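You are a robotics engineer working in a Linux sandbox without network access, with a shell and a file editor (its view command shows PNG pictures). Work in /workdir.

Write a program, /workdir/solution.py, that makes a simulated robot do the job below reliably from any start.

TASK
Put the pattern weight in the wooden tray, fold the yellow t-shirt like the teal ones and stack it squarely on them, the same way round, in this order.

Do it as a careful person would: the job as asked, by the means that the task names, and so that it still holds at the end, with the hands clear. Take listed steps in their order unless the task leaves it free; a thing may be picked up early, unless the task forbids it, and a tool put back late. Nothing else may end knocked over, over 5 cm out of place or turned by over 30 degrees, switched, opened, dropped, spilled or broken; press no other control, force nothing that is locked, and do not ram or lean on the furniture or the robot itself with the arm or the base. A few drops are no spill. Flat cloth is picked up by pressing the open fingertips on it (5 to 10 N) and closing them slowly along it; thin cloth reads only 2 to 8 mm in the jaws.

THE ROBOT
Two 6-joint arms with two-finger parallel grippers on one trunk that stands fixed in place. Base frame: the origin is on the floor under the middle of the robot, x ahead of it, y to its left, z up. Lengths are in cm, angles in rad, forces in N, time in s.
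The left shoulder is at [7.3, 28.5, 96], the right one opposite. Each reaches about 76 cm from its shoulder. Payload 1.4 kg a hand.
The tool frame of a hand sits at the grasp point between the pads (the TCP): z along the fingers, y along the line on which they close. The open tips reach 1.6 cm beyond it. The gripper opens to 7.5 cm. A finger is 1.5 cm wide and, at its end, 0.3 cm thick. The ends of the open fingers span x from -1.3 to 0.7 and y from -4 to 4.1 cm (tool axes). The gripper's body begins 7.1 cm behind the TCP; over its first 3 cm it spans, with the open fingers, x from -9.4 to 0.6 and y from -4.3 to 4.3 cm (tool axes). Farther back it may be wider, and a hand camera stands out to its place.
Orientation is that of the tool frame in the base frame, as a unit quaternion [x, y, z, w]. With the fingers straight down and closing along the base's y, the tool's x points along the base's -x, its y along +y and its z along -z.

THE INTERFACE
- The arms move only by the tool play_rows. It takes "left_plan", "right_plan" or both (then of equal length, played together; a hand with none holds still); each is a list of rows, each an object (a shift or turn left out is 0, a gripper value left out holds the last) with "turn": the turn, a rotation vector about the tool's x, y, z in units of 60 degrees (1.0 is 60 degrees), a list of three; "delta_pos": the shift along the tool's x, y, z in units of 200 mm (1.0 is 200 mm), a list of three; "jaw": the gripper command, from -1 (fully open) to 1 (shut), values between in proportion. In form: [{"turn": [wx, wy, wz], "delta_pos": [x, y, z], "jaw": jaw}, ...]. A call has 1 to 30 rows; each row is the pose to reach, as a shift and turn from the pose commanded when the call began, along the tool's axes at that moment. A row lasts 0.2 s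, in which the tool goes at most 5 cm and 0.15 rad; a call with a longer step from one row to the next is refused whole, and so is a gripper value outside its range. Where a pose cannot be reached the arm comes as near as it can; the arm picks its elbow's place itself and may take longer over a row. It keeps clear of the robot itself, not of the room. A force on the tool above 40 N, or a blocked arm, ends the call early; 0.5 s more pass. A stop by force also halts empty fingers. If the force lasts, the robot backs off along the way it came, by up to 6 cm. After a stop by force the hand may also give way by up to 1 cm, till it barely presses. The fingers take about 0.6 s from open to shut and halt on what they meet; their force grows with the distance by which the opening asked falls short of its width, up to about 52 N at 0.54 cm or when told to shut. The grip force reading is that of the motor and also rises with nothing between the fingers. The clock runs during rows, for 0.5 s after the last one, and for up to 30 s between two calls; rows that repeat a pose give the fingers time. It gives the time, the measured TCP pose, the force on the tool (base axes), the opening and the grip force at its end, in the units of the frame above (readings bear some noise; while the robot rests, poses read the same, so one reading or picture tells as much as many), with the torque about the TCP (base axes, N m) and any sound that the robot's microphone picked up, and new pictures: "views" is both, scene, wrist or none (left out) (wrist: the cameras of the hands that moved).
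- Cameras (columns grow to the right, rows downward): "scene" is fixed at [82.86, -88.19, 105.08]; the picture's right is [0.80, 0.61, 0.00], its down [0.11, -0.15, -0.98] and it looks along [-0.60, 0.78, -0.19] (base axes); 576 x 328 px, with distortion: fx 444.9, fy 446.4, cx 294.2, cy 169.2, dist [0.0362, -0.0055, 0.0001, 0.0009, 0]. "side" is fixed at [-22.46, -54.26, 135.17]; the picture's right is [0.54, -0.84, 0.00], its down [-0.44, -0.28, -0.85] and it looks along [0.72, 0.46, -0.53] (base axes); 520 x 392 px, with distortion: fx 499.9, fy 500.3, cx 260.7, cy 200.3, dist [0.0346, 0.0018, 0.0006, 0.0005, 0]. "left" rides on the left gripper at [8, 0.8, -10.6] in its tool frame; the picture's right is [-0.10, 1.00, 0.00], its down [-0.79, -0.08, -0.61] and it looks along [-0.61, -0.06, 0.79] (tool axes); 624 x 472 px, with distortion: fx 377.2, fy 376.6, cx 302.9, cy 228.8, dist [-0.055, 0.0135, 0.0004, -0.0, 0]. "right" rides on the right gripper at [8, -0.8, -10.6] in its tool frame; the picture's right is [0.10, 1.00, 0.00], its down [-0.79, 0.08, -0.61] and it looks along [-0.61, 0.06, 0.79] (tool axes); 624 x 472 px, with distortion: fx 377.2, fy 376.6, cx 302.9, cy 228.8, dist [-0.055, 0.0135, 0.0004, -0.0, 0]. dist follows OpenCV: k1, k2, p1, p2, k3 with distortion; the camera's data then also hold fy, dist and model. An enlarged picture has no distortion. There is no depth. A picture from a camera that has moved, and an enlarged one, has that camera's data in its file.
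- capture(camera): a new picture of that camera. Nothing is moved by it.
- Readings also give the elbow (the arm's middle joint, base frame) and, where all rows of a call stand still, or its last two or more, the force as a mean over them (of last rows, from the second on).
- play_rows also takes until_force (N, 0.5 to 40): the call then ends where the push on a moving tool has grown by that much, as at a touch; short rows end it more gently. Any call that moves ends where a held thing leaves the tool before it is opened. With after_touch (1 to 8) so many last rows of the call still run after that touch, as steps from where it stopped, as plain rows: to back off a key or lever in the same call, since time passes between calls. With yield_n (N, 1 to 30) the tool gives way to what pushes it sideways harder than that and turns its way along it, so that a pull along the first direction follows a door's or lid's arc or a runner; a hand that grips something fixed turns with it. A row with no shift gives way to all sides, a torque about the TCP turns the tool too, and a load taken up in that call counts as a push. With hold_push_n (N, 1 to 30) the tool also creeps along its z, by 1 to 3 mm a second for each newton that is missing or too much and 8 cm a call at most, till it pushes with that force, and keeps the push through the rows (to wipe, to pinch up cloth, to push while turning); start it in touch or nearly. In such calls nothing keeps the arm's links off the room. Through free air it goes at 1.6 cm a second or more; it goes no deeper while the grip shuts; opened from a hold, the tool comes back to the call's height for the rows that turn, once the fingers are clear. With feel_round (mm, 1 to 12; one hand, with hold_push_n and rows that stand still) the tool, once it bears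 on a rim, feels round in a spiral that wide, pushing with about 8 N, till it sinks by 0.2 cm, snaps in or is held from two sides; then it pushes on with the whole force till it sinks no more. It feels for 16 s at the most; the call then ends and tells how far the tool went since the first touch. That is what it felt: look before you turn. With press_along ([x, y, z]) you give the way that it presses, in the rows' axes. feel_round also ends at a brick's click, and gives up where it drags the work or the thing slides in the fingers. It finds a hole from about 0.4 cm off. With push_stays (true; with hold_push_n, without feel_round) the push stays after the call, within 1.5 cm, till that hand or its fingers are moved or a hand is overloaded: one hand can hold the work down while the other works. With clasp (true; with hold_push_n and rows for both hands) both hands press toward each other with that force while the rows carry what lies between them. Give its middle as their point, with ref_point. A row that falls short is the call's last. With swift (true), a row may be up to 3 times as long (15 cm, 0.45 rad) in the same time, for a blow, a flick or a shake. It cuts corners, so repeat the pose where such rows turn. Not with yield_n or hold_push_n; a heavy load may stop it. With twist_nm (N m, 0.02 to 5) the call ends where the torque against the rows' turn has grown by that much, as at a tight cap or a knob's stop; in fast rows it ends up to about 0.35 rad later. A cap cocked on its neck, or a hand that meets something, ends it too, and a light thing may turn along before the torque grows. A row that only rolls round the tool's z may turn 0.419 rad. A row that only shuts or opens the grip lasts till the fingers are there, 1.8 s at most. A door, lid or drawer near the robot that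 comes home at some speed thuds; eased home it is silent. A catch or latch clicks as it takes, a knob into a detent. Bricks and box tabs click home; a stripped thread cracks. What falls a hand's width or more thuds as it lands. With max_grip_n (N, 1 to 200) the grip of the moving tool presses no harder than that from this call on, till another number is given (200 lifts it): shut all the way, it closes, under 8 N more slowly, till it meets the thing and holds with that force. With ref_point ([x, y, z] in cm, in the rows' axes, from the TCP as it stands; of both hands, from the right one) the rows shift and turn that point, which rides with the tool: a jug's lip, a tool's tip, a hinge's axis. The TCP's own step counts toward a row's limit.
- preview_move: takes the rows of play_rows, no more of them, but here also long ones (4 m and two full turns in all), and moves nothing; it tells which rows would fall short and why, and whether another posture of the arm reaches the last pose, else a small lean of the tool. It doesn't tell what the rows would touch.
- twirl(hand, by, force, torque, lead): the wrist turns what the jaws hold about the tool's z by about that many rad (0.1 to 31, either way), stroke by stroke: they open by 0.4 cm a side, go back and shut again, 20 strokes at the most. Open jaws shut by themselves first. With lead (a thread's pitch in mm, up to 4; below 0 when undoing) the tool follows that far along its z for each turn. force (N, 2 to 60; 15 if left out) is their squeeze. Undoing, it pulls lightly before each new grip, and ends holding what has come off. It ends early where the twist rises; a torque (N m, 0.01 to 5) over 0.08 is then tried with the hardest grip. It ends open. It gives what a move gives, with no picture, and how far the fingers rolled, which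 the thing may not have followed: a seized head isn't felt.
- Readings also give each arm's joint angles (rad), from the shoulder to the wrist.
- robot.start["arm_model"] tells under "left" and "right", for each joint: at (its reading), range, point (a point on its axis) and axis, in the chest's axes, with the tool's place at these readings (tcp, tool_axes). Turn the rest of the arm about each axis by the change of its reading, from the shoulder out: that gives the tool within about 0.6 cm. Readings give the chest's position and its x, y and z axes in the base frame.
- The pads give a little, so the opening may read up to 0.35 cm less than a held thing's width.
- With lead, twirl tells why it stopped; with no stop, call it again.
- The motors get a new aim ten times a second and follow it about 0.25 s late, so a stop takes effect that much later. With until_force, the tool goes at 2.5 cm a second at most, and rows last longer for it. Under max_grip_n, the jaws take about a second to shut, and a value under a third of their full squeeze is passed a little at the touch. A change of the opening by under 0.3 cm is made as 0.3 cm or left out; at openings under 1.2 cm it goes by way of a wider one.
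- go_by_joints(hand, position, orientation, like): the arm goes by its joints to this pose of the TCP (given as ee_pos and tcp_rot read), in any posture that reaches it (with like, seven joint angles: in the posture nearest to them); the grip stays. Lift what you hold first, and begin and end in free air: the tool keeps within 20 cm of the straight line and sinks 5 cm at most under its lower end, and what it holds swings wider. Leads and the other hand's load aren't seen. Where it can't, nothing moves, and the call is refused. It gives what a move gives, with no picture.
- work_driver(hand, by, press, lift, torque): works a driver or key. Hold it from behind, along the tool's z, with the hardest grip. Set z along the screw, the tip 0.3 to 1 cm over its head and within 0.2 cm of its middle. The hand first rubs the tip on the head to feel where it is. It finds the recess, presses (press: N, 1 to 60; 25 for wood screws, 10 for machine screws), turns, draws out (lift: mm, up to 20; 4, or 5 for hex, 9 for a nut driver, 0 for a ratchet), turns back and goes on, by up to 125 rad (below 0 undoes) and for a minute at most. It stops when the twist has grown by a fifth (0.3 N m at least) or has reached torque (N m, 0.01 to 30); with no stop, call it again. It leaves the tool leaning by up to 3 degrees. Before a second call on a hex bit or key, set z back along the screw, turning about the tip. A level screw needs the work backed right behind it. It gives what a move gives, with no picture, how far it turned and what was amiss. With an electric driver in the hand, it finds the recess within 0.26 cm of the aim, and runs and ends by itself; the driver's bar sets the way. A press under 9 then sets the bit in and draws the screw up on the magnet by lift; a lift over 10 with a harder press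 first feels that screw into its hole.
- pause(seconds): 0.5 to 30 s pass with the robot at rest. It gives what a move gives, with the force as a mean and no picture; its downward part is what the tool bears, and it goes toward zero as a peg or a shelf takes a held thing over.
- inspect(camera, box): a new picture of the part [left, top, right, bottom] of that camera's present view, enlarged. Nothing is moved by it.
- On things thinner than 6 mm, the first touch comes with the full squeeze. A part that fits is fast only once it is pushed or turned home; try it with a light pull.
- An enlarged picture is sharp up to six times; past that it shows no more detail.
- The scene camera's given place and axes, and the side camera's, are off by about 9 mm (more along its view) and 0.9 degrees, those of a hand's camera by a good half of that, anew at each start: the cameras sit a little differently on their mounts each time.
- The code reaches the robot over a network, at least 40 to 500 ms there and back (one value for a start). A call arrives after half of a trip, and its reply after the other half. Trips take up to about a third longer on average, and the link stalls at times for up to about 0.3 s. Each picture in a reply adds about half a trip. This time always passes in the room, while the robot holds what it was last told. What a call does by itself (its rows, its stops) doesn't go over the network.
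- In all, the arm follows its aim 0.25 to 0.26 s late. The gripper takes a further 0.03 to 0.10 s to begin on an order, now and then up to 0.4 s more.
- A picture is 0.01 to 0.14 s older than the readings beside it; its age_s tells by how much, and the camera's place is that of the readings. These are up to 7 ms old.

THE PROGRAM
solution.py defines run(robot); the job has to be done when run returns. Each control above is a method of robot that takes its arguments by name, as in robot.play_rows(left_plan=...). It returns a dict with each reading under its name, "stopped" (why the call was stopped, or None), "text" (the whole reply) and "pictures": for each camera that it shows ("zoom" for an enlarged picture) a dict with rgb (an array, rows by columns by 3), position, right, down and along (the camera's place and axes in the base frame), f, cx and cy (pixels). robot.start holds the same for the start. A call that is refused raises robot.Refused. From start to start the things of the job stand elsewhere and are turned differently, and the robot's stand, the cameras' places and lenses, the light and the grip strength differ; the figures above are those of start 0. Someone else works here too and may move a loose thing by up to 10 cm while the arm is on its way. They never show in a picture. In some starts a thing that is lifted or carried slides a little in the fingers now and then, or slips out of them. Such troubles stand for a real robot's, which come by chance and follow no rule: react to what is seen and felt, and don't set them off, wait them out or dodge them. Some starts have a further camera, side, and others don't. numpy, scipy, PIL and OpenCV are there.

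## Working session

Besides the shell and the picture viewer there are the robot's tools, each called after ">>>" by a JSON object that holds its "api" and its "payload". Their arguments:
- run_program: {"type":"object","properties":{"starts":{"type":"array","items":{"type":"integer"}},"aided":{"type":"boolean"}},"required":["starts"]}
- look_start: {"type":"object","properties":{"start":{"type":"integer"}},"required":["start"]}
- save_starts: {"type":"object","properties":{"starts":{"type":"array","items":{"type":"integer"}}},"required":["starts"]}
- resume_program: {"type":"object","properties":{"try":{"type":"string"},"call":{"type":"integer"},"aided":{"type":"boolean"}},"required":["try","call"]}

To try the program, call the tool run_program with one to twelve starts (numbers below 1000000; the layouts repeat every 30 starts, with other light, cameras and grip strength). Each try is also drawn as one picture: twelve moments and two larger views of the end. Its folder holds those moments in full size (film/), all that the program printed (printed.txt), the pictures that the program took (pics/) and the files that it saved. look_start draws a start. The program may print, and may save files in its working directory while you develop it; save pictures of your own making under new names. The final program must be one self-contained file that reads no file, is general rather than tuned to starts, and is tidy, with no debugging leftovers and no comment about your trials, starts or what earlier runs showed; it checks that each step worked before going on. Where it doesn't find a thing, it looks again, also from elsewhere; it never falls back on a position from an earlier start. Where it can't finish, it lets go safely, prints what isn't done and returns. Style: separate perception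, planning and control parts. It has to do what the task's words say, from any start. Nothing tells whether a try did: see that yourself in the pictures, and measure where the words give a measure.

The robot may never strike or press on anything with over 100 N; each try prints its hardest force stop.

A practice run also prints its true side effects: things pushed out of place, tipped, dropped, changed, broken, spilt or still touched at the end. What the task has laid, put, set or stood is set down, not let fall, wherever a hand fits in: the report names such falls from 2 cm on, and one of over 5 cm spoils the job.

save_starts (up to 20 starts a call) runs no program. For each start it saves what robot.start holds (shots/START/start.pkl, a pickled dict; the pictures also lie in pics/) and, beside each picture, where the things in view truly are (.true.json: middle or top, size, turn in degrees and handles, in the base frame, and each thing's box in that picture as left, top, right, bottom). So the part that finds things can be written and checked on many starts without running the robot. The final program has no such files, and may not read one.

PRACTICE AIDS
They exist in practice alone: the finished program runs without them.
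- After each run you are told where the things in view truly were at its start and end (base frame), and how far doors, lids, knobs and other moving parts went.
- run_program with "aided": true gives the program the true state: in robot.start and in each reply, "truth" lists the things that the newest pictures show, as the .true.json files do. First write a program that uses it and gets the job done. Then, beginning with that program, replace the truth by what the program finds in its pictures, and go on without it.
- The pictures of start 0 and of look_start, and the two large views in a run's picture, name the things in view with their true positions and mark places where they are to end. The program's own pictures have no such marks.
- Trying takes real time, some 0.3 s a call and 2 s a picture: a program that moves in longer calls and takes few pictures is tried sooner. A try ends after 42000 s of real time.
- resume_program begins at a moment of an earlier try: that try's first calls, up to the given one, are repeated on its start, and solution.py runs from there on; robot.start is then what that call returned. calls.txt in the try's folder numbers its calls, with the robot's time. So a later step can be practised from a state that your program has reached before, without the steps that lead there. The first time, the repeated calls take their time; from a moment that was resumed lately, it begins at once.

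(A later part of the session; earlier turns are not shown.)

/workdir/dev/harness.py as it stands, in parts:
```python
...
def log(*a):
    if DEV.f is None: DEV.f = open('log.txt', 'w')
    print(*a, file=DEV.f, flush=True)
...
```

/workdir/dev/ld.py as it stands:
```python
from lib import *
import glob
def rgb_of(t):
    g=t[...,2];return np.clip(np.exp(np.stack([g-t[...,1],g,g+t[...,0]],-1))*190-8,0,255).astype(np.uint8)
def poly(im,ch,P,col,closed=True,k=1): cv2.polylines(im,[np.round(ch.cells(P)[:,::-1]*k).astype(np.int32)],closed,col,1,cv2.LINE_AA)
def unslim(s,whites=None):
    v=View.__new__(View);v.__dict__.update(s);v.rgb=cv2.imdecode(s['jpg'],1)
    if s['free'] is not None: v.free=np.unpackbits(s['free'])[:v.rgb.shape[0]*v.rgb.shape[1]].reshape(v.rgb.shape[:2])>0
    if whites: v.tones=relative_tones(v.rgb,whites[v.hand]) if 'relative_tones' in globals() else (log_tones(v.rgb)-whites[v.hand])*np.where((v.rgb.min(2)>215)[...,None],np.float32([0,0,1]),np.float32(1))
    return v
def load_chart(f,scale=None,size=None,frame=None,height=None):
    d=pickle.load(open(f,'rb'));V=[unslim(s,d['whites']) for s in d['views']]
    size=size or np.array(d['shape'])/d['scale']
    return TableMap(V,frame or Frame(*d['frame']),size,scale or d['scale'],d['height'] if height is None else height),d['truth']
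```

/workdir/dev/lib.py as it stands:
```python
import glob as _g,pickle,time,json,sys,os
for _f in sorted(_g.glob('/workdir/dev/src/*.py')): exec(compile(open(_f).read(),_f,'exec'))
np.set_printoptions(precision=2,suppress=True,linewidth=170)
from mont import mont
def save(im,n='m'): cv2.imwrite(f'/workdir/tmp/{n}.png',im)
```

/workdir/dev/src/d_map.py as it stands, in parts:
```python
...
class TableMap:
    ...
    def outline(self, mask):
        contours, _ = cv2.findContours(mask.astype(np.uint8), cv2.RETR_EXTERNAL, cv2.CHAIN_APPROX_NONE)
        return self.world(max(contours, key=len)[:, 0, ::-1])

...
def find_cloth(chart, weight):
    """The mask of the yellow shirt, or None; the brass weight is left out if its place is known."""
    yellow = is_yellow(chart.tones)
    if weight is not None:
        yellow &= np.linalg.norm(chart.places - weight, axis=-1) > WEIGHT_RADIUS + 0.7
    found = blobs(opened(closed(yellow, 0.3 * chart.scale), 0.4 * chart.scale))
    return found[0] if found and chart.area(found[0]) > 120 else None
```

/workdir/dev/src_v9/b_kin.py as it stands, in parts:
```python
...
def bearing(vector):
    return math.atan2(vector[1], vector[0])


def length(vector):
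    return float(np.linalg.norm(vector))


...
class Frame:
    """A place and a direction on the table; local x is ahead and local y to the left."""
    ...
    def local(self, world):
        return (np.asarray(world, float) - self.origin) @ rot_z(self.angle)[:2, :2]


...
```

```bash
cd /workdir/dev; python3 dg.py 045; cd ../runs; for k in 187 189; do grep -vE "survey|photograph" 045_start$k/log.txt | cut -c1-170 | tail -26; done
```

```text
160:  L1 !left_a_hand/spr@5 L3 F@12 s4 s4 s11 <17: 16.6x18.6 q0.60 j0.82 n23 y1.8> L7 !not_caught/spr@35 !left_a_hand/spr@36 L1 EXC
161:  L2 F@6 s4 <9: 18.7x17.9 q0.53 j0.65 n51 y1.> P5 <11: 18.x19.2 q0.39 j0.56 n56 y2.5> S0.61 L3 P4 F@20 s4 <23: 18.7x17.6 q0.24 j0.39 n58 y-2.2> P5 <25: 19.1x17.7 q0.33 j0.58 n62 y0.5> S0.36 P4 <26: 19.x17.9 q0.30 j0.46 n52 y0.3> S0.19
167:  P1 !out_of_reach/spr@3 L4 F@12 T1(3,13.1) s4 s4 s11 <18: 17.5x17.8 q0.48 j0.69 n38 y-2.3> P8 <20: 18.x18.7 q0.52 j0.70 n69 y1.> S0.87 P3 <21: 18.1x18.7 q0.45 j0.73 n65 y1.> S0.40
168:  L3 F@8 T-1(4,12.7) s4 <12: 18.7x16.8 q0.57 j0.61 n42 y1.2> P6 <14: 18.5x17.8 q0.49 j0.58 n73 y2.5> S0.38 P5 !force/push@15 L1 P1 !out_of_reach/spr@20 L4 !out_of_reach/spr@27 L1 EXC
173:  L2 P2 F@5 s4 <8: 18.6x17.3 q0.35 j0.94 n44 y-0.7> P6 <10: 18.x17. q0.41 j0.56 n43 y-1.> S0.46 P2 <11: 18.x17.5 q0.54 j0.89 n50 y-0.2> S0.39
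182:  L3 F@8 s4 s4 s11 <13: 17.6x18.6 q0.28 j0.40 n46 y-1.3> P4 <15: 18.8x17.8 q0.32 j0.45 n49 y1.> S0.58 P4 <16: 18.9x17.5 q0.29 j0.42 n38 y1.> S0.26
183:  L2 F@6 T1(3,14.) s4 s4 <11: 17.3x19. q0.53 j0.46 n36 y0.> L2 F@18 s4 s4 <22: 17.7x17.1 q0.23 j0.40 n45 y-0.5> P4 <24: 18.1x17.5 q0.35 j0.64 n51 y0.3> S0.50 P10 <25: 18.1x17.4 q0.33 j0.67 n55 y-0.> S0.37
184:  L2 P2 F@6 s4 s4 s11 !force/roll@10 L2 F@22 s4 <25: 19.x18.2 q0.68 j1.22 n31 y-1.> !out_of_reach/spr@26 L1 !force/spr@33 L2 F@38 s4 <41: 18.8x18.5 q0.81 j1.18 n32 y2.2> P8 EXC
185:  L3 F@8 s4 <11: 19.4x17.2 q0.62 j0.52 n16 y0.5> P3 <13: 19.4x17.8 q0.22 j0.38 n12 y-1.5> S0.51 L1 P4 !not_caught/spr@21 L2 F@26 s4 <29: 18.7x16.7 q0.35 j0.97 n33 y-1.> P4 <31: 19.x17. q0.35 j0.47 n54 y-1.> S0.33 P4 <32: 19.x16.8 q0.32 j0.48 n44 y-1.3> S0.26
187:  !left_the_tool/spr@0 !out_of_reach/spr@0
188:  L3 F@8 T1(4,14.7) <11: 17.8x17.6 q0.71 j0.89 n19 y1.7> P5 <13: 18.5x20. q0.65 j0.74 n002 y-2.3> S1.02 P3 !force/push@14 P2 !not_caught/spr@17 L2 F@22 s4 s4 <26: 16.7x18.9 q0.55 j0.70 n24 y1.3> L3 F@35 EXC
189: 
misfit 0.4374879849715555 friction [[0.35, 0.88, 0.69, 0.36, 0.89, 0.64], [0.27, 0.85, 0.83, 0.6, 0.78, 0.61]] options 3699
weight [ 27.7 -25. ] [27.9, -25.6, 75.8] tray Box(frame=Frame(origin=array([34.3, 28. ]), angle=np.float64(3.2165280172723086e-12)), size=array([18.6, 12. ])) table Frame
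16 t46 +9.7 R71 pick_up/go/travel |r [ 27.5 -25.   11.8] e[-0.2 -0.  -0.2] F[-1 -1  1] w7.50 
17 t48 +1.7 R73 pick_up/glide/follow |r [ 27.6 -25.1   7.8] e[-0.1 -0.1 -0.2] F[0 0 1] w7.50 
18 t50 +1.7 R74 pick_up/glide/follow |r [ 27.5 -25.2   4.3] e[-0.2 -0.2 -0.2] F[1 0 0] w7.50 
19 t52 +2.0 R76 pick_up/glide/follow |r [ 27.6 -25.1   0. ] e[-0.1 -0.2 -0.1] F[0 0 2] w7.50 
20 t54 +1.7 R77 move_on/pick_up/jaws |r [ 27.5 -25.1  -0. ] e[-0.2 -0.2 -0.1] F[ 0 -1  4] w4.66 
21 t55 +1.3 R79 carry/glide/follow |r [ 27.9 -25.1   2.2] e[ 0.2 -0.1 -0.3] F[ 0  0 -5] w4.66 
22 t56 +1.2 R80 move_on/carry/follow |r [ 25.8 -24.    1.7] e[-0.  -0.3 -0.3] F[ 3  1 -4] w4.66 
23 t58 +1.8 R81 move_on/carry/follow |r [ 24.3 -18.8   2.2] e[ 0.3 -0.8  0.1] F[0 0 0] w1.97 stopped in row 3 (right hand): the held thing left the tool; the commanded po
BLOCKED stopped in row 3 (right hand): the held thing left the tool; the commanded pose is now the measured one carry/follow/binit
24 t59 +1.3 R82 body/let_go/jaws |l [24.1 30.3 24.5] e[-0.2 -0.1  0.1] F[0 0 0] w7.50 |r [ 24.3 -18.8   2.2] e[ 0. -0.  0.] F[ 1 -1  0] w7.48 g31 
25 t61 +1.6 R83 let_go/glide/follow |r [ 24.6 -18.7  13.9] e[ 0.3  0.1 -0.3] F[ 0 -1 -2] w7.48 
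26 t63 +1.9 R84 let_go/rest/travel |r [ 23.2 -38.1  24.6] e[ 0.1  0.1 -0. ] F[ 1  0 -2] w7.48 
27 t64 +0.8 R84 let_go/rest/anchor |r [ 23.1 -38.   24.6] e[0.  0.2 0. ] F[ 0  1 -3] w7.48 
35 t90 +3.2 R103 pick_up/go/travel |l [ 23.5 -19.1  11.4] e[-1.   0.3 -0.6] F[-2  9 -1] w7.50 
36 t92 +1.7 R104 pick_up/glide/follow |l [ 23.3 -19.    7.4] e[-1.2  0.5 -0.6] F[0 2 1] w7.50 
37 t93 +0.9 R105 pick_up/glide/follow |l [ 23.3 -19.3   6.4] e[-1.1  0.3  1.9] F[0 0 2] w7.50  left hand out of reach, approached as far as the arm can: row 1 (row 1: the
38 t94 +1.0 R106 pick_up/glide/follow |l [ 23.5 -20.    5.6] e[-0.7 -0.5  5.5] F[-1  3  0] w7.50  left hand out of reach, approached as far as the arm can: row 2 (row 2: 
BLOCKED a pose is out of reach glide/follow/binit
39 t95 +1.0 R106 body/let_go/jaws |l [ 23.6 -20.    5.6] e[0.2 0.1 0. ] F[-2  3  1] w7.50 |r [ 23.  -37.9  24.8] e[-0.   0.2  0.2] F[1 0 2] w7.48 g5 
40 t96 +1.7 R107 let_go/glide/follow |l [ 23.6 -20.   16. ] e[ 0.2  0.1 -1.5] F[ 2 -6  1] w7.50 
41 t99 +2.5 R109 let_go/rest/travel |l [24.2 30.3 23.8] e[-0.1 -0.1 -0.7] F[2 0 2] w7.50 
42 t100 +0.8 R109 let_go/rest/anchor |l [23.8 30.6 23.7] e[-0.4  0.2 -0.7] F[-1 -1 -3] w7.50 
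50 t121 +1.2 R124 withdraw/let_go/jaws |l [29.9 34.9 26.3] e[-0.3  0.1 -0.1] F[ 0  1 -1] w7.50 |r [ 23.1 -38.   24.8] e[0.1 0.2 0.2] F[3 0 3] w7.48 g42 
51 t123 +1.5 R125 withdraw/rest/travel |l [24.1 30.4 24.6] e[-0.2 -0.1  0.2] F[ 3 -1  2] w7.50 
misfit 0.49335882321910224 friction [[0.28, 0.75, 0.66, 0.47, 0.72, 0.53], [0.15, 0.73, 0.78, 0.62, 0.71, 0.72]] options 2812
weight [ 29.3 -24.3] [27.4, -25.1, 75.8] tray Box(frame=Frame(origin=array([36.7, 18. ]), angle=np.float64(3.1421389946130263)), size=array([19.2, 12. ])) table Frame(ori
16 t54 +8.6 R73 pick_up/go/travel |r [ 28.9 -24.6  11.8] e[-0.5 -0.3 -0.2] F[0 1 1] w7.51 
17 t57 +2.1 R74 pick_up/glide/follow |r [ 29.2 -24.5   8. ] e[-0.2 -0.2 -0. ] F[0 0 1] w7.51 
18 t59 +2.2 R76 pick_up/glide/follow |r [ 29.4 -24.6   4.5] e[-0.3 -0.1  0. ] F[0 1 2] w7.51 
19 t61 +2.6 R78 pick_up/glide/follow |r [ 29.3 -24.6  -0.1] e[-0.4 -0.2 -0.2] F[0 1 2] w7.51 
20 t63 +1.6 R79 move_on/pick_up/jaws |r [ 29.3 -24.6  -0.1] e[-0.4 -0.2 -0.2] F[-1  1  2] w4.66 
21 t65 +1.6 R81 carry/glide/follow |r [ 28.9 -24.7   2. ] e[-0.4 -0.3 -0.5] F[ 0 -1 -6] w4.66 
22 t66 +1.5 R82 move_on/carry/follow |r [ 27.6 -22.4   1.7] e[-0.2 -0.3 -0.4] F[ 2  1 -4] w4.66 
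23 t68 +1.5 R84 move_on/carry/follow |r [ 24.2 -16.9   3.4] e[ 0.2 -0.2 -0. ] F[-2 -3 -2] w4.66 
24 t69 +1.1 R85 move_on/carry/follow |r [ 24.  -16.4   3.1] e[ 0.  -0.4 -0.3] F[-2 -3 -2] w4.66 
25 t71 +2.3 R88 carry/glide/follow |r [ 23.9 -16.5   0.1] e[-0.1 -0.5  0.4] F[-3 -3  8] w4.66 
26 t72 +1.5 R91 carry/let_go/jaws |r [ 23.9 -16.6  -0.1] e[-0.1 -0.6  0.3] F[ 0 -2  7] w7.44 
27 t74 +1.9 R92 let_go/glide/follow |r [ 24.2 -16.3  11.5] e[ 0.2 -0.3 -0.2] F[ 0 -2 -2] w7.44 
35 t101 +1.7 R110 withdraw/let_go/jaws |l [39.  16.2 36. ] e[-0.5  0.5  0.2] F[-2  2 -4] w7.51 |r [ 24.7 -39.4  25.6] e[-0.2 -0.   0.2] F[2 0 2] w7.44 g33 
36 t104 +2.7 R112 withdraw/rest/travel |l [26.5 30.5 25.8] e[-0.2  0.   0.2] F[2 0 3] w7.51 
```

```bash
cd /workdir/runs; for k in 184 188 168; do echo == $k; grep -B6 -A2 "BLOCKED.*force" 045_start$k/log.txt | cut -c1-250; done; ls 045_start{188,168}/sn*
```

```text
== 184
194 t470 +1.8 R1485 pinch/pinch/follow |l [33.3 27.1  6.9] e[ 1.2  0.1 -0.1] F[ 0  1 -1] w4.00 |r [28.1 20.7  1.6] e[0.9 1.1 1.6] F[2 4 1] w0.36 g4 
195 t472 +2.6 R1509 pinch/pinch/follow |l [30.2 25.6  1.6] e[-2.2 -1.   2.7] F[ 0 11 29] w4.03 |r [28.2 20.4  1.4] e[0.9 0.8 1.4] F[ 0 -1  2] w0.36 g2 
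196 t474 +1.4 R1524 pinch/pinch/follow |l [28.9 25.8  1.5] e[-3.6 -0.9  2.6] F[-2 12 27] w0.00 |r [28.4 19.9  1.4] e[1.1 0.4 1.4] F[ 0 -4  3] w0.36 g2 
197 t476 +1.8 R1544 pinch/pinch/follow |l [34.  26.7  7. ] e[1.6 0.1 0. ] F[ 1  2 -1] w4.54 |r [28.4 20.   1.5] e[1.2 0.4 1.5] F[1 0 2] w0.36 g4 
198 t478 +2.7 R1575 pinch/pinch/follow |l [31.2 25.5  1.2] e[-1.5 -0.8  2.4] F[ 1 11 26] w4.54 |r [28.4 19.8  1.4] e[1.1 0.3 1.4] F[-1 -4  2] w0.36 g2 
199 t479 +0.9 R1586 pinch/pinch/follow |l [31.3 25.6  0.2] e[-1.4 -0.6  1.4] F[1 0 6] w0.18 |r [28.4 20.   1.6] e[1.1 0.4 1.6] F[-1  0  1] w0.36 g2 stopped in row 2 (left hand): the force on the tool passed its limit at 79 N (the readings are from af
BLOCKED stopped in row 2 (left hand): the force on the tool passed its limit at 79 N (the readings are from after the stop); the commanded pose is now the measured one pinch/follow/binit
200 t481 +2.0 R1607 put_down/let_go/jaws |l [31.1 25.7  0.3] e[-0.3  0.1  0.1] F[-1  0  4] w7.49 |r [28.4 20.   1.6] e[0.1 0.1 0.2] F[-1  0  0] w7.49 g2 
201 t483 +1.6 R1620 let_go/glide/follow |l [31.3 26.  11.7] e[-0.   0.4 -0.4] F[ 0  0 -2] w7.49 
--
CHART ch33_run call 506
LOOK (0.33, 7.7) 132 area 362
PINCH {'l': (array([30. , 20.1]), array([-39,  23,   0])), 'r': (array([54.7, 16.6]), array([107,  37,  24]))}
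507 t1245 +4.0 R5512 pinch/go/travel |l [29.6 20.2  9.8] e[-0.4  0.1 -0.2] F[ 3 -1  0] w4.00 |r [54.6 16.1 10. ] e[-0.2 -0.5 -0. ] F[-8 -7  0] w4.00 g10 
508 t1248 +2.7 R5527 pinch/pinch/follow |l [29.7 20.1 -0.2] e[-0.3 -0.   0.8] F[-6  5 24] w4.00 |r [55.6 17.2  1.5] e[0.8 0.6 2.5] F[0 0 3] w4.00 g10 
509 t1249 +1.1 R5536 pinch/pinch/follow |l [29.9 20.  -0.1] e[-0.1 -0.2  0.9] F[-1  0  6] w0.61 |r [55.8 16.9  0.9] e[1.  0.3 1.9] F[-1 -1  1] w0.11 g9 stopped in row 3 (left hand): the force on the tool passed its limit at 40 N (the readings are fro
BLOCKED stopped in row 3 (left hand): the force on the tool passed its limit at 40 N (the readings are from after the stop); the commanded pose is now the measured one pinch/follow/binit
510 t1251 +1.8 R5556 put_down/let_go/jaws |l [28.4 18.2  0.2] e[-1.6 -1.8  0.4] F[-7 -4 10] w7.38 |r [56.9 17.8  2.5] e[1.2 0.6 1.4] F[1 1 0] w7.49 g9 
511 t1252 +1.5 R5568 let_go/glide/follow |l [30.3 19.5 11.9] e[ 0.3 -0.5  0. ] F[ 0  0 -3] w7.45 
== 188
PILE [ 44.  -38.4] 57 [18.6 16.9] t(44.4 -39.2 56) 0(44.2 -39.3 53)
PLAN [ 44.  -38.4] 57 miss 42.5 [('r', 3.0, -1.3, 10.0)] 3
282 t753 +3.7 R2595 push/go/travel |r [ 34.4 -31.1  10. ] e[-0.4 -0.4 -0.1] F[4 0 0] w0.00 
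283 t754 +1.8 R2596 push/glide/follow |r [ 33.9 -31.2  -0.3] e[-0.9 -0.4 -0.3] F[1 0 1] w0.00 
284 t756 +1.1 R2596 push/push/follow |r [ 34.6 -31.2  -0.6] e[-2.   0.8 -0.3] F[-15  10  20] w0.00 
285 t757 +1.4 R2597 push/push/follow |r [ 36.1 -31.6  -0.6] e[-3.7  1.9 -0.7] F[ 2  1 -2] w0.00 stopped in row 3 (right hand): the force on the tool passed its limit at 61 N (the readings are from after the stop); the commanded pose is now the measur
BLOCKED stopped in row 3 (right hand): the force on the tool passed its limit at 61 N (the readings are from after the stop); the commanded pose is now the measured one push/follow/binit
286 t759 +2.3 R2600 slide/let_go/jaws |l [23.6 29.9 23.9] e[ 0.2 -0.   0.2] F[0 0 1] w7.51 |r [ 37.8 -32.4   1.5] e[ 1.8 -0.7  2. ] F[ 3 -3  4] w7.44 g42 
287 t761 +1.7 R2601 let_go/glide/follow |r [ 36.  -31.5  11.6] e[-0.1  0.1  0.2] F[ 0  0 -3] w7.47 
== 168
322 t902 +4.5 R2660 push/go/travel |r [ 38.7 -53.8  10. ] e[ 0.   0.5 -0.3] F[ 4 -3 -1] w0.00 
323 t904 +1.8 R2661 push/glide/follow |r [ 38.3 -53.5  -0.4] e[-0.4  0.9 -0.7] F[-1  0  1] w0.00 
324 t905 +1.3 R2661 push/push/follow |r [ 38.7 -53.6  -0.6] e[-2.2  1.6 -0.3] F[-15   7  16] w0.00 
325 t907 +1.5 R2662 push/push/follow |r [ 38.8 -53.7  -0.5] e[-5.2  2.7 -0.8] F[-22   8  22] w0.00 
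326 t908 +1.5 R2663 push/push/follow |r [ 39.  -53.6  -0.5] e[-8.2  4.  -1.1] F[-25   8  26] w0.00 
327 t910 +1.4 R2664 push/push/follow |r [ 39.  -53.9  -0.4] e[-10.3   4.6  -1. ] F[ 1 -3  3] w0.00 stopped in row 2 (right hand): the force on the tool passed its limit at 40 N (the readings are from after the stop); the commanded pose is now the mea
BLOCKED stopped in row 2 (right hand): the force on the tool passed its limit at 40 N (the readings are from after the stop); the commanded pose is now the measured one push/follow/binit
328 t913 +3.7 R2668 slide/let_go/jaws |l [24.3 30.1 24.6] e[0.1 0.2 0.2] F[0 0 0] w7.46 |r [ 41.3 -55.3   0.7] e[ 2.2 -1.4  1.1] F[ 2 -1  2] w7.42 g47 
329 t915 +2.0 R2669 let_go/glide/follow |r [ 39.3 -53.9  11.6] e[ 0.3  0.  -0.1] F[-1  0 -2] w7.46 
045_start168/sn01_stop.png
045_start168/sn99_327.png
045_start188/sn01_stop.png
045_start188/sn99_285.png
```

```bash
cd /workdir/runs; grep -B16 "^194 t470" 045_start184/log.txt | cut -c1-200; cd ../dev; python3 mh.py 045 330 6 184:6,184:7,184:8,184:9,184:10,184:11,184:22,184:23,184:24,184:25,184:38,184:39,184:40,184:41,184:42,184:33
```

```text
SWEEP 11.0 [7.7 8.9]
183 t442 +3.2 R1406 sweep/go/travel |l [55.1 21.1  7.4] e[-0.3  0.   0.4] F[-8  1  0] w0.00 |r [45.8  2.9  6.8] e[-0.4 -0.2 -0.2] F[-4 -4  0] w0.00 g13 
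184 t444 +1.8 R1408 sweep/glide/follow |l [54.9 21.2  0. ] e[-0.4  0.   0.2] F[0 0 1] w0.00 |r [45.9  2.9  0.1] e[-0.3 -0.2  0.3] F[-2  0  6] w0.00 g13 
185 t446 +2.0 R1413 sweep/glide/follow |l [54.7 20.5 -0. ] e[ 0.2  1.  -0.4] F[7 1 0] w0.00 |r [47.7  5.9  0.1] e[-1.  -2.1 -0.3] F[-8 -7  4] w0.00 g7 
186 t448 +1.5 R1424 shift/glide/follow |l [54.7 20.1  8. ] e[ 0.1  0.5 -0.4] F[-2  1 -2] w0.00 |r [49.4  7.7  8.2] e[ 0.7 -0.3 -0.2] F[ 2  1 -2] w0.00 g6 
187 t451 +2.8 R1427 photograph/rest/travel |r [ 21.7 -38.   24.6] e[0.1 0.2 0.4] F[2 1 2] w7.45 
188 t453 +2.5 R1429 chart/photograph/travel |l [44.4 25.7 29. ] e[ 0.2 -0.3 -0.6] F[4 0 2] w7.49 
189 t457 +4.3 R1432 chart/photograph/travel |l [46.9 21.5 33.3] e[-0.3  0.1 -0.6] F[4 1 0] w7.49 
190 t459 +2.0 R1433 chart/photograph/travel |l [35.6 19.7 30.5] e[-0.1  0.1 -0.2] F[4 2 2] w7.49 
CHART ch10_tuck_ call 190
LOOK (0.48, 3.8) -253 area 541
PROFILE -0.8 37.5 2:7.6/7.7 6:6.4/8.6 12:7.6/7.4 18:7.7/7.7 22:7.4/7.5 26:7.3/7.3 30:7.1/7.0 33:6.5/6.6 35:6.1/6.5
PINCH {'l': (array([32.1, 27. ]), array([-113,   19,    0])), 'r': (array([27.3, 19.6]), array([63, 44,  0]))}
191 t464 +4.4 R1436 pinch/go/travel |l [31.9 27.2  6.9] e[-0.2  0.2 -0.1] F[-1  1  2] w3.49 |r [27.4 18.8  6.9] e[ 0.1 -0.7 -0.1] F[-1 -5  1] w3.46 g3 
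192 t466 +2.6 R1453 pinch/pinch/follow |l [31.7 27.   0.2] e[-0.4 -0.   1.2] F[-7  2 15] w3.46 |r [28.3 21.1  1.3] e[1.  1.5 2.3] F[-2 -7  6] w3.46 g2 
193 t468 +1.5 R1469 pinch/pinch/follow |l [33.6 26.5  0.3] e[ 1.5 -0.5  1.3] F[1 0 9] w0.00 |r [28.4 21.2  1.2] e[1.1 1.7 2.2] F[2 3 4] w0.36 g2 
194 t470 +1.8 R1485 pinch/pinch/follow |l [33.3 27.1  6.9] e[ 1.2  0.1 -0.1] F[ 0  1 -1] w4.00 |r [28.1 20.7  1.6] e[0.9 1.1 1.6] F[2 4 1] w0.36 g4 Traceback (most recent call last):
  File "/workdir/dev/mh.py", line 5, in <module>
    k0,cs=a.split(':');d=f'../runs/{run}_start{k0}'
    ^^^^^
ValueError: too many values to unpack (expected 2)
```

View /workdir/tmp/m.png

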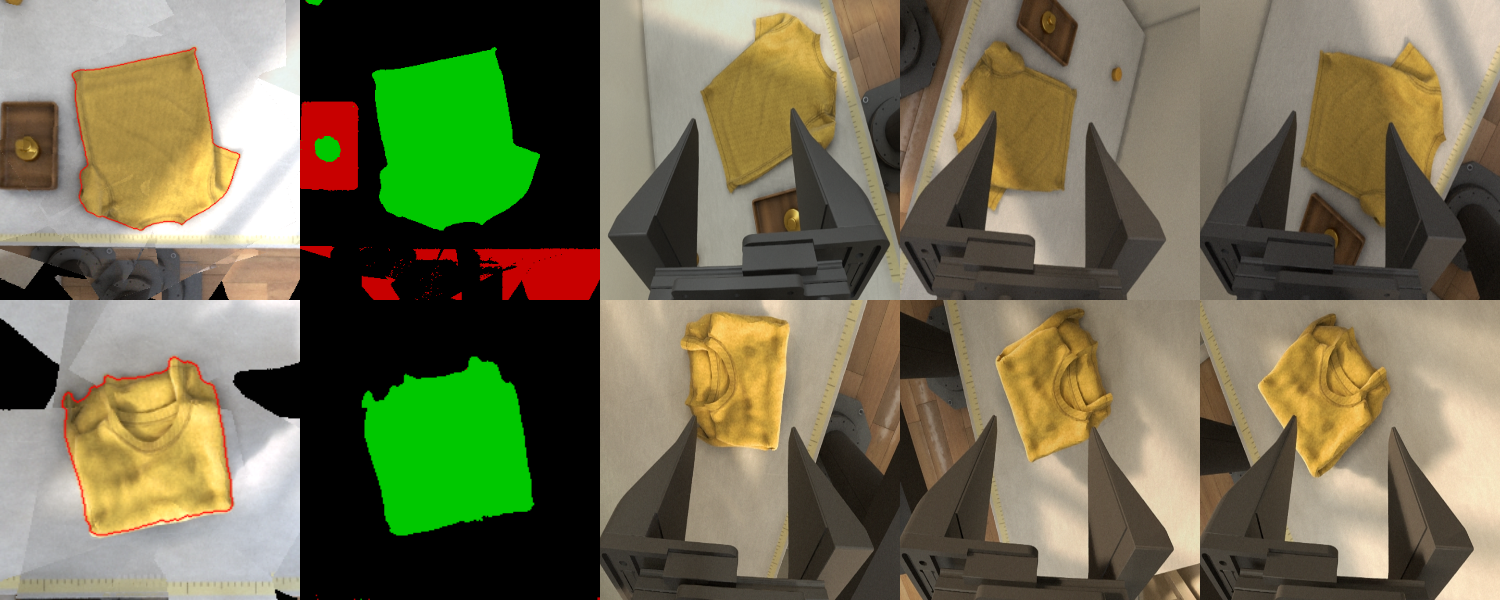

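```bash
cd /workdir/dev; cat mh.py; python3 mh.py 045 250 8 184:6,10,22,24,25,38,40,41 160:12,13,14,15,16,17 161:6,7,8,9,11,20,21,22,23,25 168:8,9,10,11,12,14 183:6,7,8,9,10,11 185:8,9,10,11,13 188:8,9,10,11,13,25,26
```

```text
# python3 mh.py RUN width cols start:chart,chart ...
from ld import *
run,w,cols=sys.argv[1],int(sys.argv[2]),int(sys.argv[3]);ims=[];lab=[]
for a in sys.argv[4:]:
    k0,cs=a.split(':');d=f'../runs/{run}_start{k0}'
    for c in cs.split(','):
        f=glob.glob(d+'/ch%02d*.pkl'%int(c))[0];n=os.path.basename(f)[:-4]
        D=pickle.load(open(f,'rb'));im=cv2.imread(f[:-4]+'.png');ch=TableMap.__new__(TableMap);ch.frame,ch.shape,ch.scale=Frame(*D['frame']),D['shape'],D['scale']
        k=w/(im.shape[0]-10*ch.scale);im=cv2.resize(im,None,fx=k,fy=k,interpolation=cv2.INTER_CUBIC if k>1 else cv2.INTER_AREA);t=D['truth'].get('yellow t-shirt',{})
        if 'own_corners' in t:
            for p,c in zip(t['own_corners']+[t['neck']],((0,0,255),(255,0,0),(255,0,255),(255,255,0),(0,200,0))): cv2.circle(im,np.round(ch.cells(p[:2])[::-1]*k).astype(int).tolist(),3,c,1,cv2.LINE_AA)
        for P in sum([json.load(open(g)) for g in glob.glob(d+'/mk'+n[2:4]+'_*')],[]): cv2.drawMarker(im,np.round(ch.cells(P)[::-1]*k).astype(int).tolist(),(0,0,0),cv2.MARKER_TILTED_CROSS,7,1)
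        c=(im.shape[0]-w)//2;ims.append(im[c:c+w,c:c+w]);lab.append(k0+' '+n[2:])
cv2.imwrite('/workdir/tmp/m.png',mont(ims,cols,w,w,lab))
```

View /workdir/tmp/m.png

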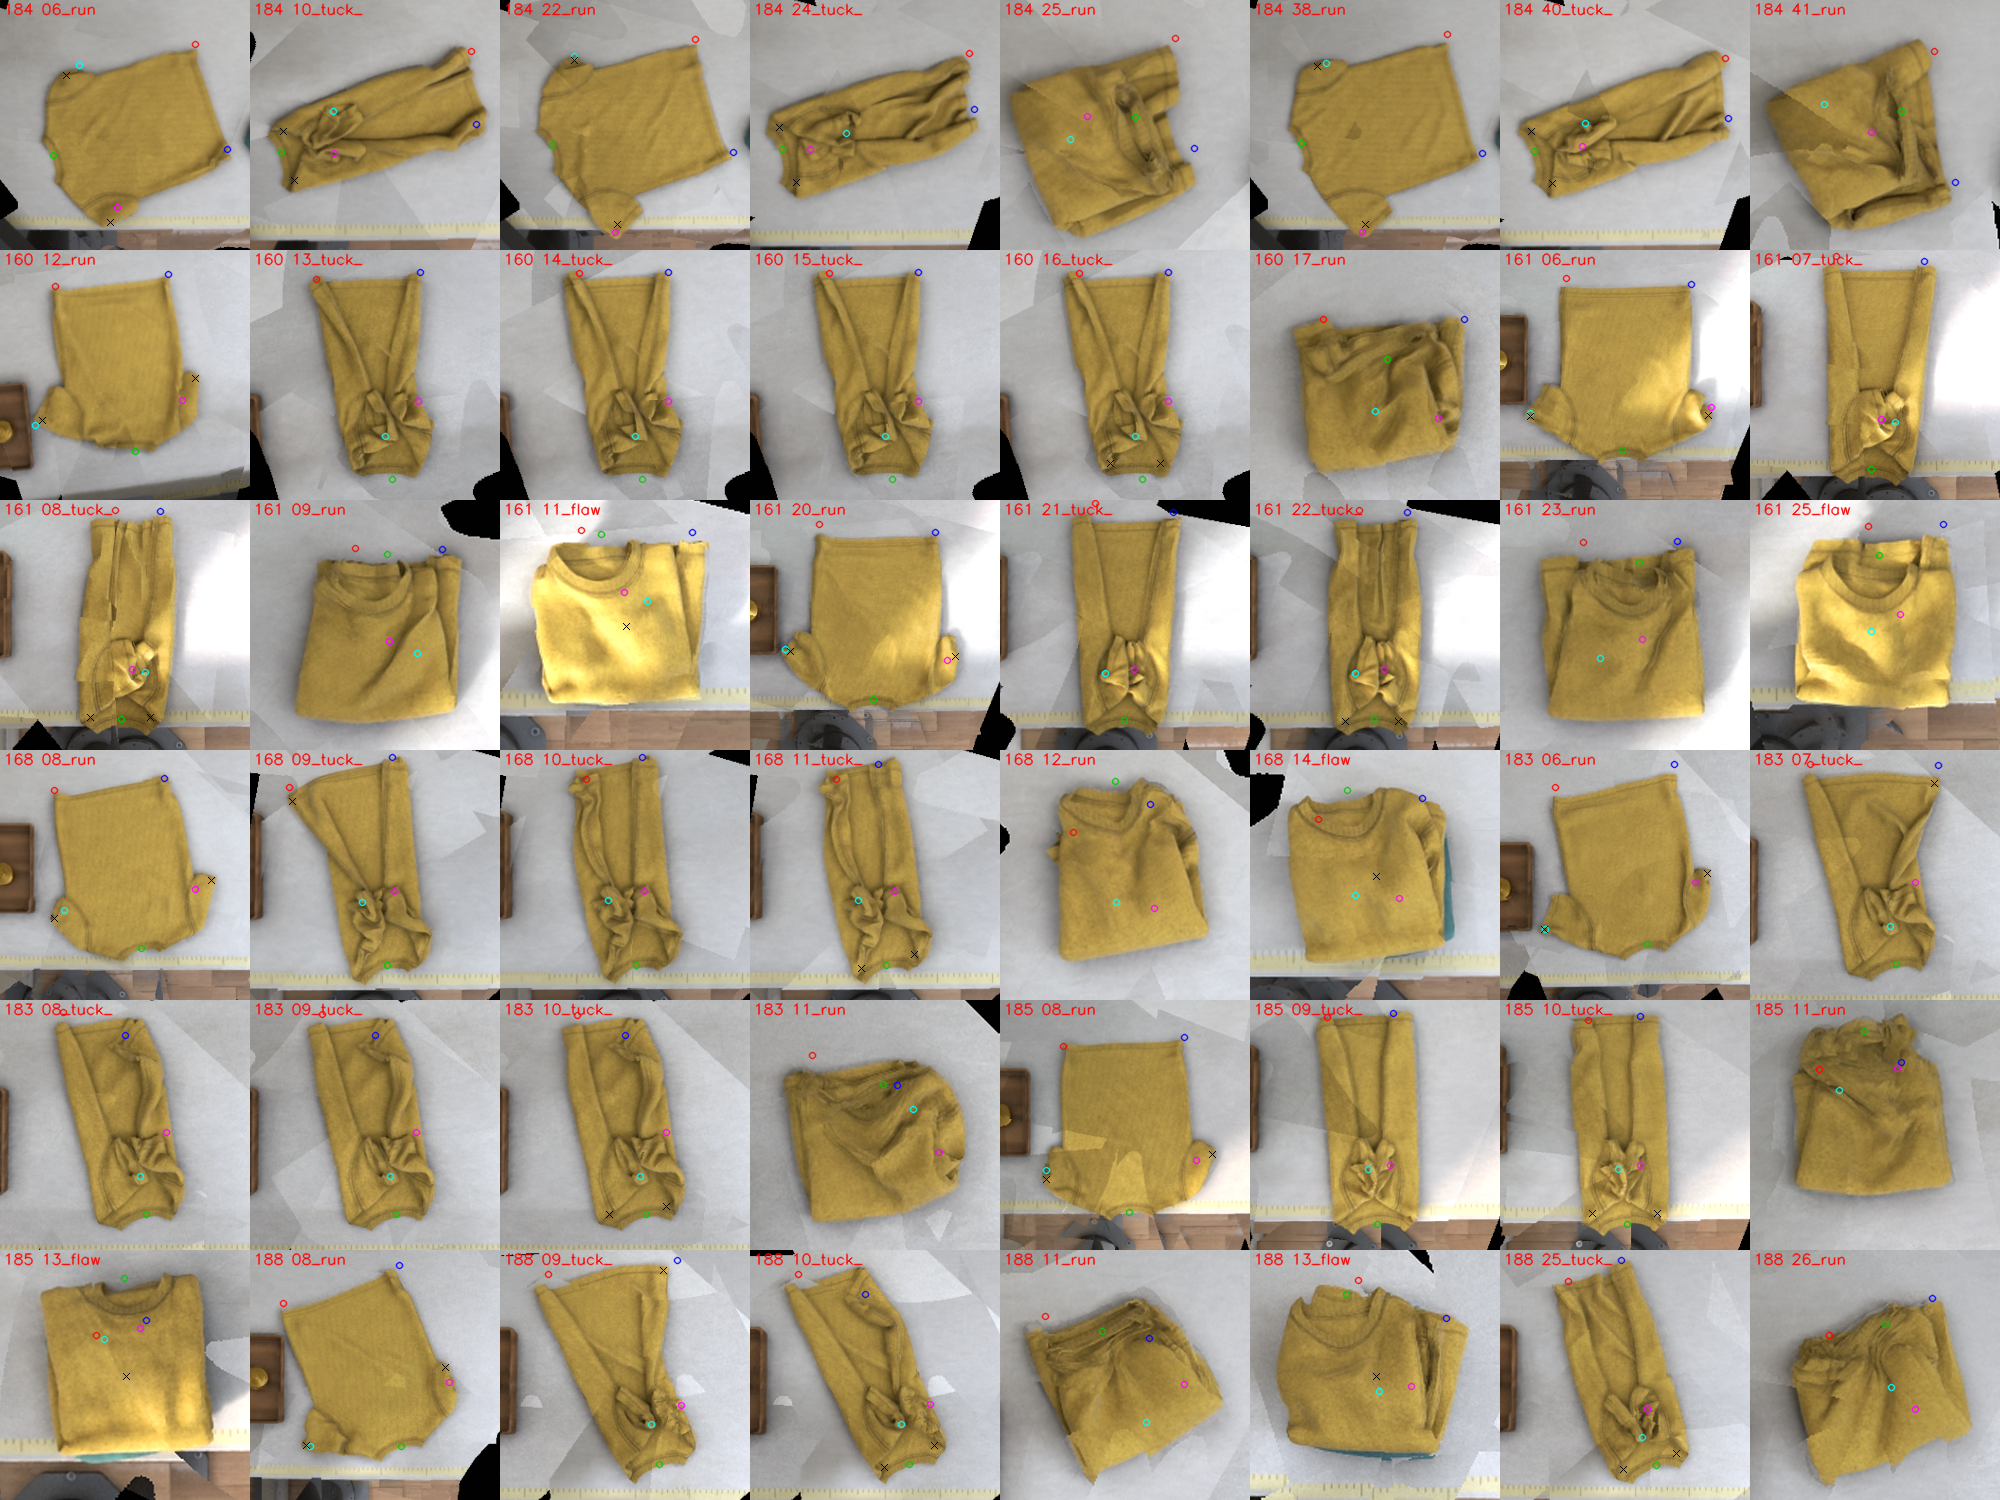

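```bash
cd /workdir/dev; cat > t44.py <<'EOF'
# roll: hands at grip/end vs true neck before/after
from ld import *
import re
for run in sys.argv[1:]:
  for d in sorted(glob.glob(f'../runs/{run}_start*')):
    L=open(d+'/log.txt').read().split('\n');ch=None
    for i,l in enumerate(L):
        if l.startswith('CHART'): ch=l.split()[1]
        if not l.startswith('PROFILE'): continue
        G=E=None;nx=None;W=None
        for m in L[i+1:]:
            h=re.findall(r'\|([lr]) \[([^\]]*)\] e\[([^\]]*)\] F\[[^\]]*\] w([\d.]+)',m)
            if m.startswith('PINCH'): ang=re.findall(r'array\(\[\s*(-?\d+),\s*(-?\d+),\s*(-?\d+)\]',m)
            if 'pinch/follow' in m: G=np.array([x[1].split() for x in h],float);W=[x[3] for x in h]
            if 'roll_collar/glide' in m: E=np.array([x[1].split() for x in h],float);W2=[x[3] for x in h];e=np.array([x[2].split() for x in h],float)
            if m.startswith('CHART'): nx=m.split()[1];break
        if E is None or nx is None: continue
        c0,T0=load_chart(f'{d}/{ch}.pkl');c1,T1=load_chart(f'{d}/{nx}.pkl');y0,y1=T0['yellow t-shirt'],T1['yellow t-shirt']
        hem=np.array(y0['own_corners'])[:2,:2].mean(0);n0=np.array(y0['neck'][:2]);
        F=Frame(G[:,:2].mean(0),bearing(E[:,:2].mean(0)-G[:,:2].mean(0)))
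        o=F.local(c0.outline(find_cloth(c0,None)));mid=lambda x:(o[np.abs(o[:,0]-x)<1,1].max()+o[np.abs(o[:,0]-x)<1,1].min())/2
        print(d[8:],nx[:4],'ang',[list(map(int,a)) for a in ang],'w',*W,*W2,'apart %.1f %.1f'%(length(G[0]-G[1]),length(E[0]-E[1])),'way %.1f'%length(E[:,:2].mean(0)-G[:,:2].mean(0)),'neck0',F.local(n0).round(1),'neck1',(F.local(y1['neck'][:2])-F.local(E[:,:2].mean(0))).round(1),'mid',np.round([mid(x) for x in (2,8,16,24,30)],1))
EOF
python3 t44.py 044 045
```

```text
044_start107 ch12 ang [[-51, 45, 0], [104, 9, -2]] w 0.33 0.30 0.30 0.30 apart 10.7 11.4 way 32.3 neck0 [-1.4 -0.8] neck1 [-0.1 -1.2] mid [0.8 0.9 1.  0.5 0.2]
044_start107 ch28 ang [[-48, 45, -1], [104, 10, -3]] w 0.18 0.33 0.15 0.33 apart 10.2 11.2 way 32.4 neck0 [-1.6  0.9] neck1 [-0.9  0.6] mid [0.9 1.  0.7 0.4 0.3]
044_start115 ch10 ang [[-89, 45, 0], [91, 21, 0]] w 0.24 0.24 0.24 0.24 apart 6.9 8.8 way 30.4 neck0 [-2.   0.5] neck1 [1.1 0.6] mid [-0.3 -0.2  0.   0.1 -0.2]
044_start115 ch23 ang [[-92, 30, 0], [88, 30, 0]] w 0.27 0.27 0.27 0.27 apart 7.9 10.0 way 31.5 neck0 [-1.7 -0.9] neck1 [ 3.4 -1.5] mid [-1.   0.2 -0.1  0.2  0.1]
044_start120 ch23 ang [[-80, 30, 0], [100, 30, 0]] w 0.58 0.48 0.26 0.22 apart 8.5 9.3 way 32.0 neck0 [-1.8 -0.1] neck1 [ 2.4 -1.4] mid [ 0.4  0.4  0.8  0.5 -0.8]
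044_start134 ch09 ang [[-90, 27, 0], [90, 27, 0]] w 0.23 0.49 0.23 0.44 apart 9.5 9.4 way 32.4 neck0 [-1.9 -0.5] neck1 [ 5.3 -0. ] mid [ 0.2 -0.1  0.1  0.1  0.5]
044_start149 ch09 ang [[-88, 28, 0], [92, 28, 0]] w 0.29 0.26 0.16 0.26 apart 9.0 10.6 way 31.8 neck0 [-3.1  0.3] neck1 [-0.  -0.4] mid [0.5 0.5 0.5 0.4 0.3]
044_start156 ch15 ang [[-92, 25, 0], [88, 25, 0]] w 0.16 0.18 0.14 0.17 apart 9.6 11.2 way 30.2 neck0 [-0.6 -1.6] neck1 [ 2.1 -1.5] mid [-0.2  0.2  0.4  0.9  0.1]
044_start34 ch14 ang [[-113, 15, 0], [62, 45, 0]] w 0.66 0.52 0.27 0.49 apart 8.6 9.7 way 28.4 neck0 [-2.1  0.5] neck1 [0.3 2.1] mid [-1.4 -1.2 -0.7 -0.7  0.1]
044_start50 ch10 ang [[-89, 28, 0], [91, 28, 0]] w 0.43 0.40 0.42 0.22 apart 8.6 9.1 way 30.5 neck0 [-1.8  0.8] neck1 [0.2 0.1] mid [0.4 0.9 0.9 0.8 0.6]
044_start54 ch12 ang [[-94, 30, 0], [86, 30, 0]] w 0.18 0.38 0.18 0.36 apart 8.2 8.7 way 29.9 neck0 [-2.6 -1.6] neck1 [ 4.4 -0.2] mid [1.3 0.5 1.1 1.1 0.8]
044_start54 ch31 ang [[-92, 30, 0], [88, 30, 0]] w 0.49 0.23 0.47 0.23 apart 7.8 8.8 way 32.7 neck0 [-1.1  0.1] neck1 [3.7 0.3] mid [-0.1 -0.1 -0.   0.2 -0.9]
044_start57 ch10 ang [[-90, 27, 0], [90, 27, 0]] w 0.23 0.32 0.23 0.32 apart 9.1 10.2 way 31.9 neck0 [-2.7 -0.2] neck1 [-3.1 -0. ] mid [-0.1 -0.3 -0.1 -0.2  0.3]
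044_start57 ch20 ang [[-88, 40, 0], [92, 17, 0]] w 0.44 0.27 0.27 0.25 apart 9.0 9.8 way 32.1 neck0 [-2.4 -0.2] neck1 [ 3.2 -0.8] mid [ 0.2 -0.1 -0.1  0.1  0.5]
044_start61 ch11 ang [[-81, 30, 0], [99, 30, 0]] w 0.30 0.23 0.23 0.23 apart 8.4 8.9 way 32.6 neck0 [-2.4  0.5] neck1 [ 0.7 -0.7] mid [0.4 0.7 1.3 1.1 1. ]
044_start83 ch09 ang [[-108, 21, 0], [61, 45, 0]] w 0.42 0.34 0.42 0.34 apart 6.8 8.1 way 33.2 neck0 [-2.2 -0.5] neck1 [-0.6  1.2] mid [-1.  -0.8  0.1 -0.  -0.5]
044_start83 ch30 ang [[-115, 16, 0], [64, 42, 0]] w 0.34 0.34 0.34 0.34 apart 8.9 9.3 way 31.5 neck0 [-2.7 -0.5] neck1 [0.5 0.4] mid [-0.7 -0.3  0.2  0.1  0.2]
045_start160 ch17 ang [[-88, 38, 0], [92, 23, 0]] w 0.28 0.23 0.25 0.23 apart 8.5 8.2 way 30.1 neck0 [-3.2 -0.4] neck1 [-1.1 -1.4] mid [-0.5 -0.1  0.2 -0.2 -0.7]
045_start161 ch09 ang [[-91, 29, 0], [89, 29, 0]] w 0.32 0.25 0.30 0.25 apart 8.2 9.8 way 32.2 neck0 [-1.3  0.4] neck1 [ 3.1 -0.5] mid [ 0.3  0.3  0.  -0.4 -0.2]
045_start161 ch23 ang [[-92, 32, 0], [88, 32, 0]] w 0.21 0.23 0.19 0.23 apart 6.8 8.6 way 32.6 neck0 [-0.7 -0.6] neck1 [ 2.4 -1.4] mid [-0.4 -0.3  0.1  0.4  0.5]
045_start167 ch18 ang [[-53, 44, 0], [106, 10, -2]] w 0.18 0.26 0.18 0.26 apart 10.3 10.8 way 32.3 neck0 [-1.4  0.4] neck1 [-1.4 -0.2] mid [0.3 0.3 0.2 0.  0.9]
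045_start168 ch12 ang [[-80, 29, 0], [100, 29, 0]] w 0.35 0.70 0.32 0.26 apart 8.7 9.2 way 32.8 neck0 [-1.3  1.1] neck1 [4.5 0.1] mid [0.2 1.  1.2 0.8 0.6]
045_start173 ch08 ang [[-115, 9, 0], [59, 47, 0]] w 0.23 0.18 0.23 0.18 apart 10.2 10.9 way 31.8 neck0 [-2.8 -0.3] neck1 [3.1 0.7] mid [-0.4 -0.1  0.1  0.2  0.6]
045_start182 ch13 ang [[-71, 29, 0], [109, 29, 0]] w 0.31 0.24 0.31 0.20 apart 8.1 9.3 way 30.1 neck0 [-0.6 -0.4] neck1 [ 4.8 -0.3] mid [-0.3  0.2  0.6  0.9  1.1]
045_start183 ch11 ang [[-80, 29, 0], [100, 29, 0]] w 0.22 0.22 0.22 0.21 apart 8.6 9.4 way 31.6 neck0 [-1.2 -1.1] neck1 [-0.4 -2.1] mid [-0.4 -0.1 -0.  -0.   0.1]
045_start183 ch22 ang [[-79, 29, 0], [101, 29, 0]] w 0.43 0.18 0.42 0.18 apart 8.1 9.1 way 31.3 neck0 [-1.3 -1.1] neck1 [ 4.2 -1.9] mid [ 0.3  0.1 -0.1  0.1  0.1]
045_start184 ch25 ang [[-114, 13, 0], [63, 44, 0]] w 0.36 0.32 0.18 0.29 apart 8.8 10.0 way 29.7 neck0 [-1.4  0. ] neck1 [-0.8  1.3] mid [-1.1 -0.7 -0.  -0.2  0.4]
045_start184 ch41 ang [[-114, 14, 0], [62, 44, 0]] w 0.40 0.58 0.14 0.32 apart 8.2 9.6 way 30.9 neck0 [-1.7  0.3] neck1 [-0.7  1.3] mid [-1.2 -0.9  0.2  0.   0.7]
045_start185 ch11 ang [[-87, 26, 0], [93, 26, 0]] w 0.70 0.50 0.36 0.42 apart 9.9 10.3 way 33.1 neck0 [-2.8 -0.3] neck1 [ 4.  -0.2] mid [-0.2 -0.3  0.   0.1  0.1]
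045_start185 ch29 ang [[-86, 26, 0], [94, 26, 0]] w 0.56 0.26 0.50 0.24 apart 9.4 10.4 way 31.8 neck0 [-3.3 -0.7] neck1 [ 3.4 -1.4] mid [ 0.  -0.4 -0.3 -0.1 -0. ]
045_start188 ch11 ang [[-65, 29, 0], [115, 30, 0]] w 0.22 0.33 0.22 0.22 apart 8.4 9.0 way 33.1 neck0 [-1.4  0.9] neck1 [-0.2  0.6] mid [0.5 0.6 0.5 0.4 1.4]
045_start188 ch26 ang [[-70, 29, 0], [110, 30, 0]] w 0.44 0.33 0.41 0.33 apart 8.1 9.5 way 31.6 neck0 [-1.5 -0.3] neck1 [ 0.7 -3. ] mid [0.5 0.7 0.7 0.3 0.1]
```

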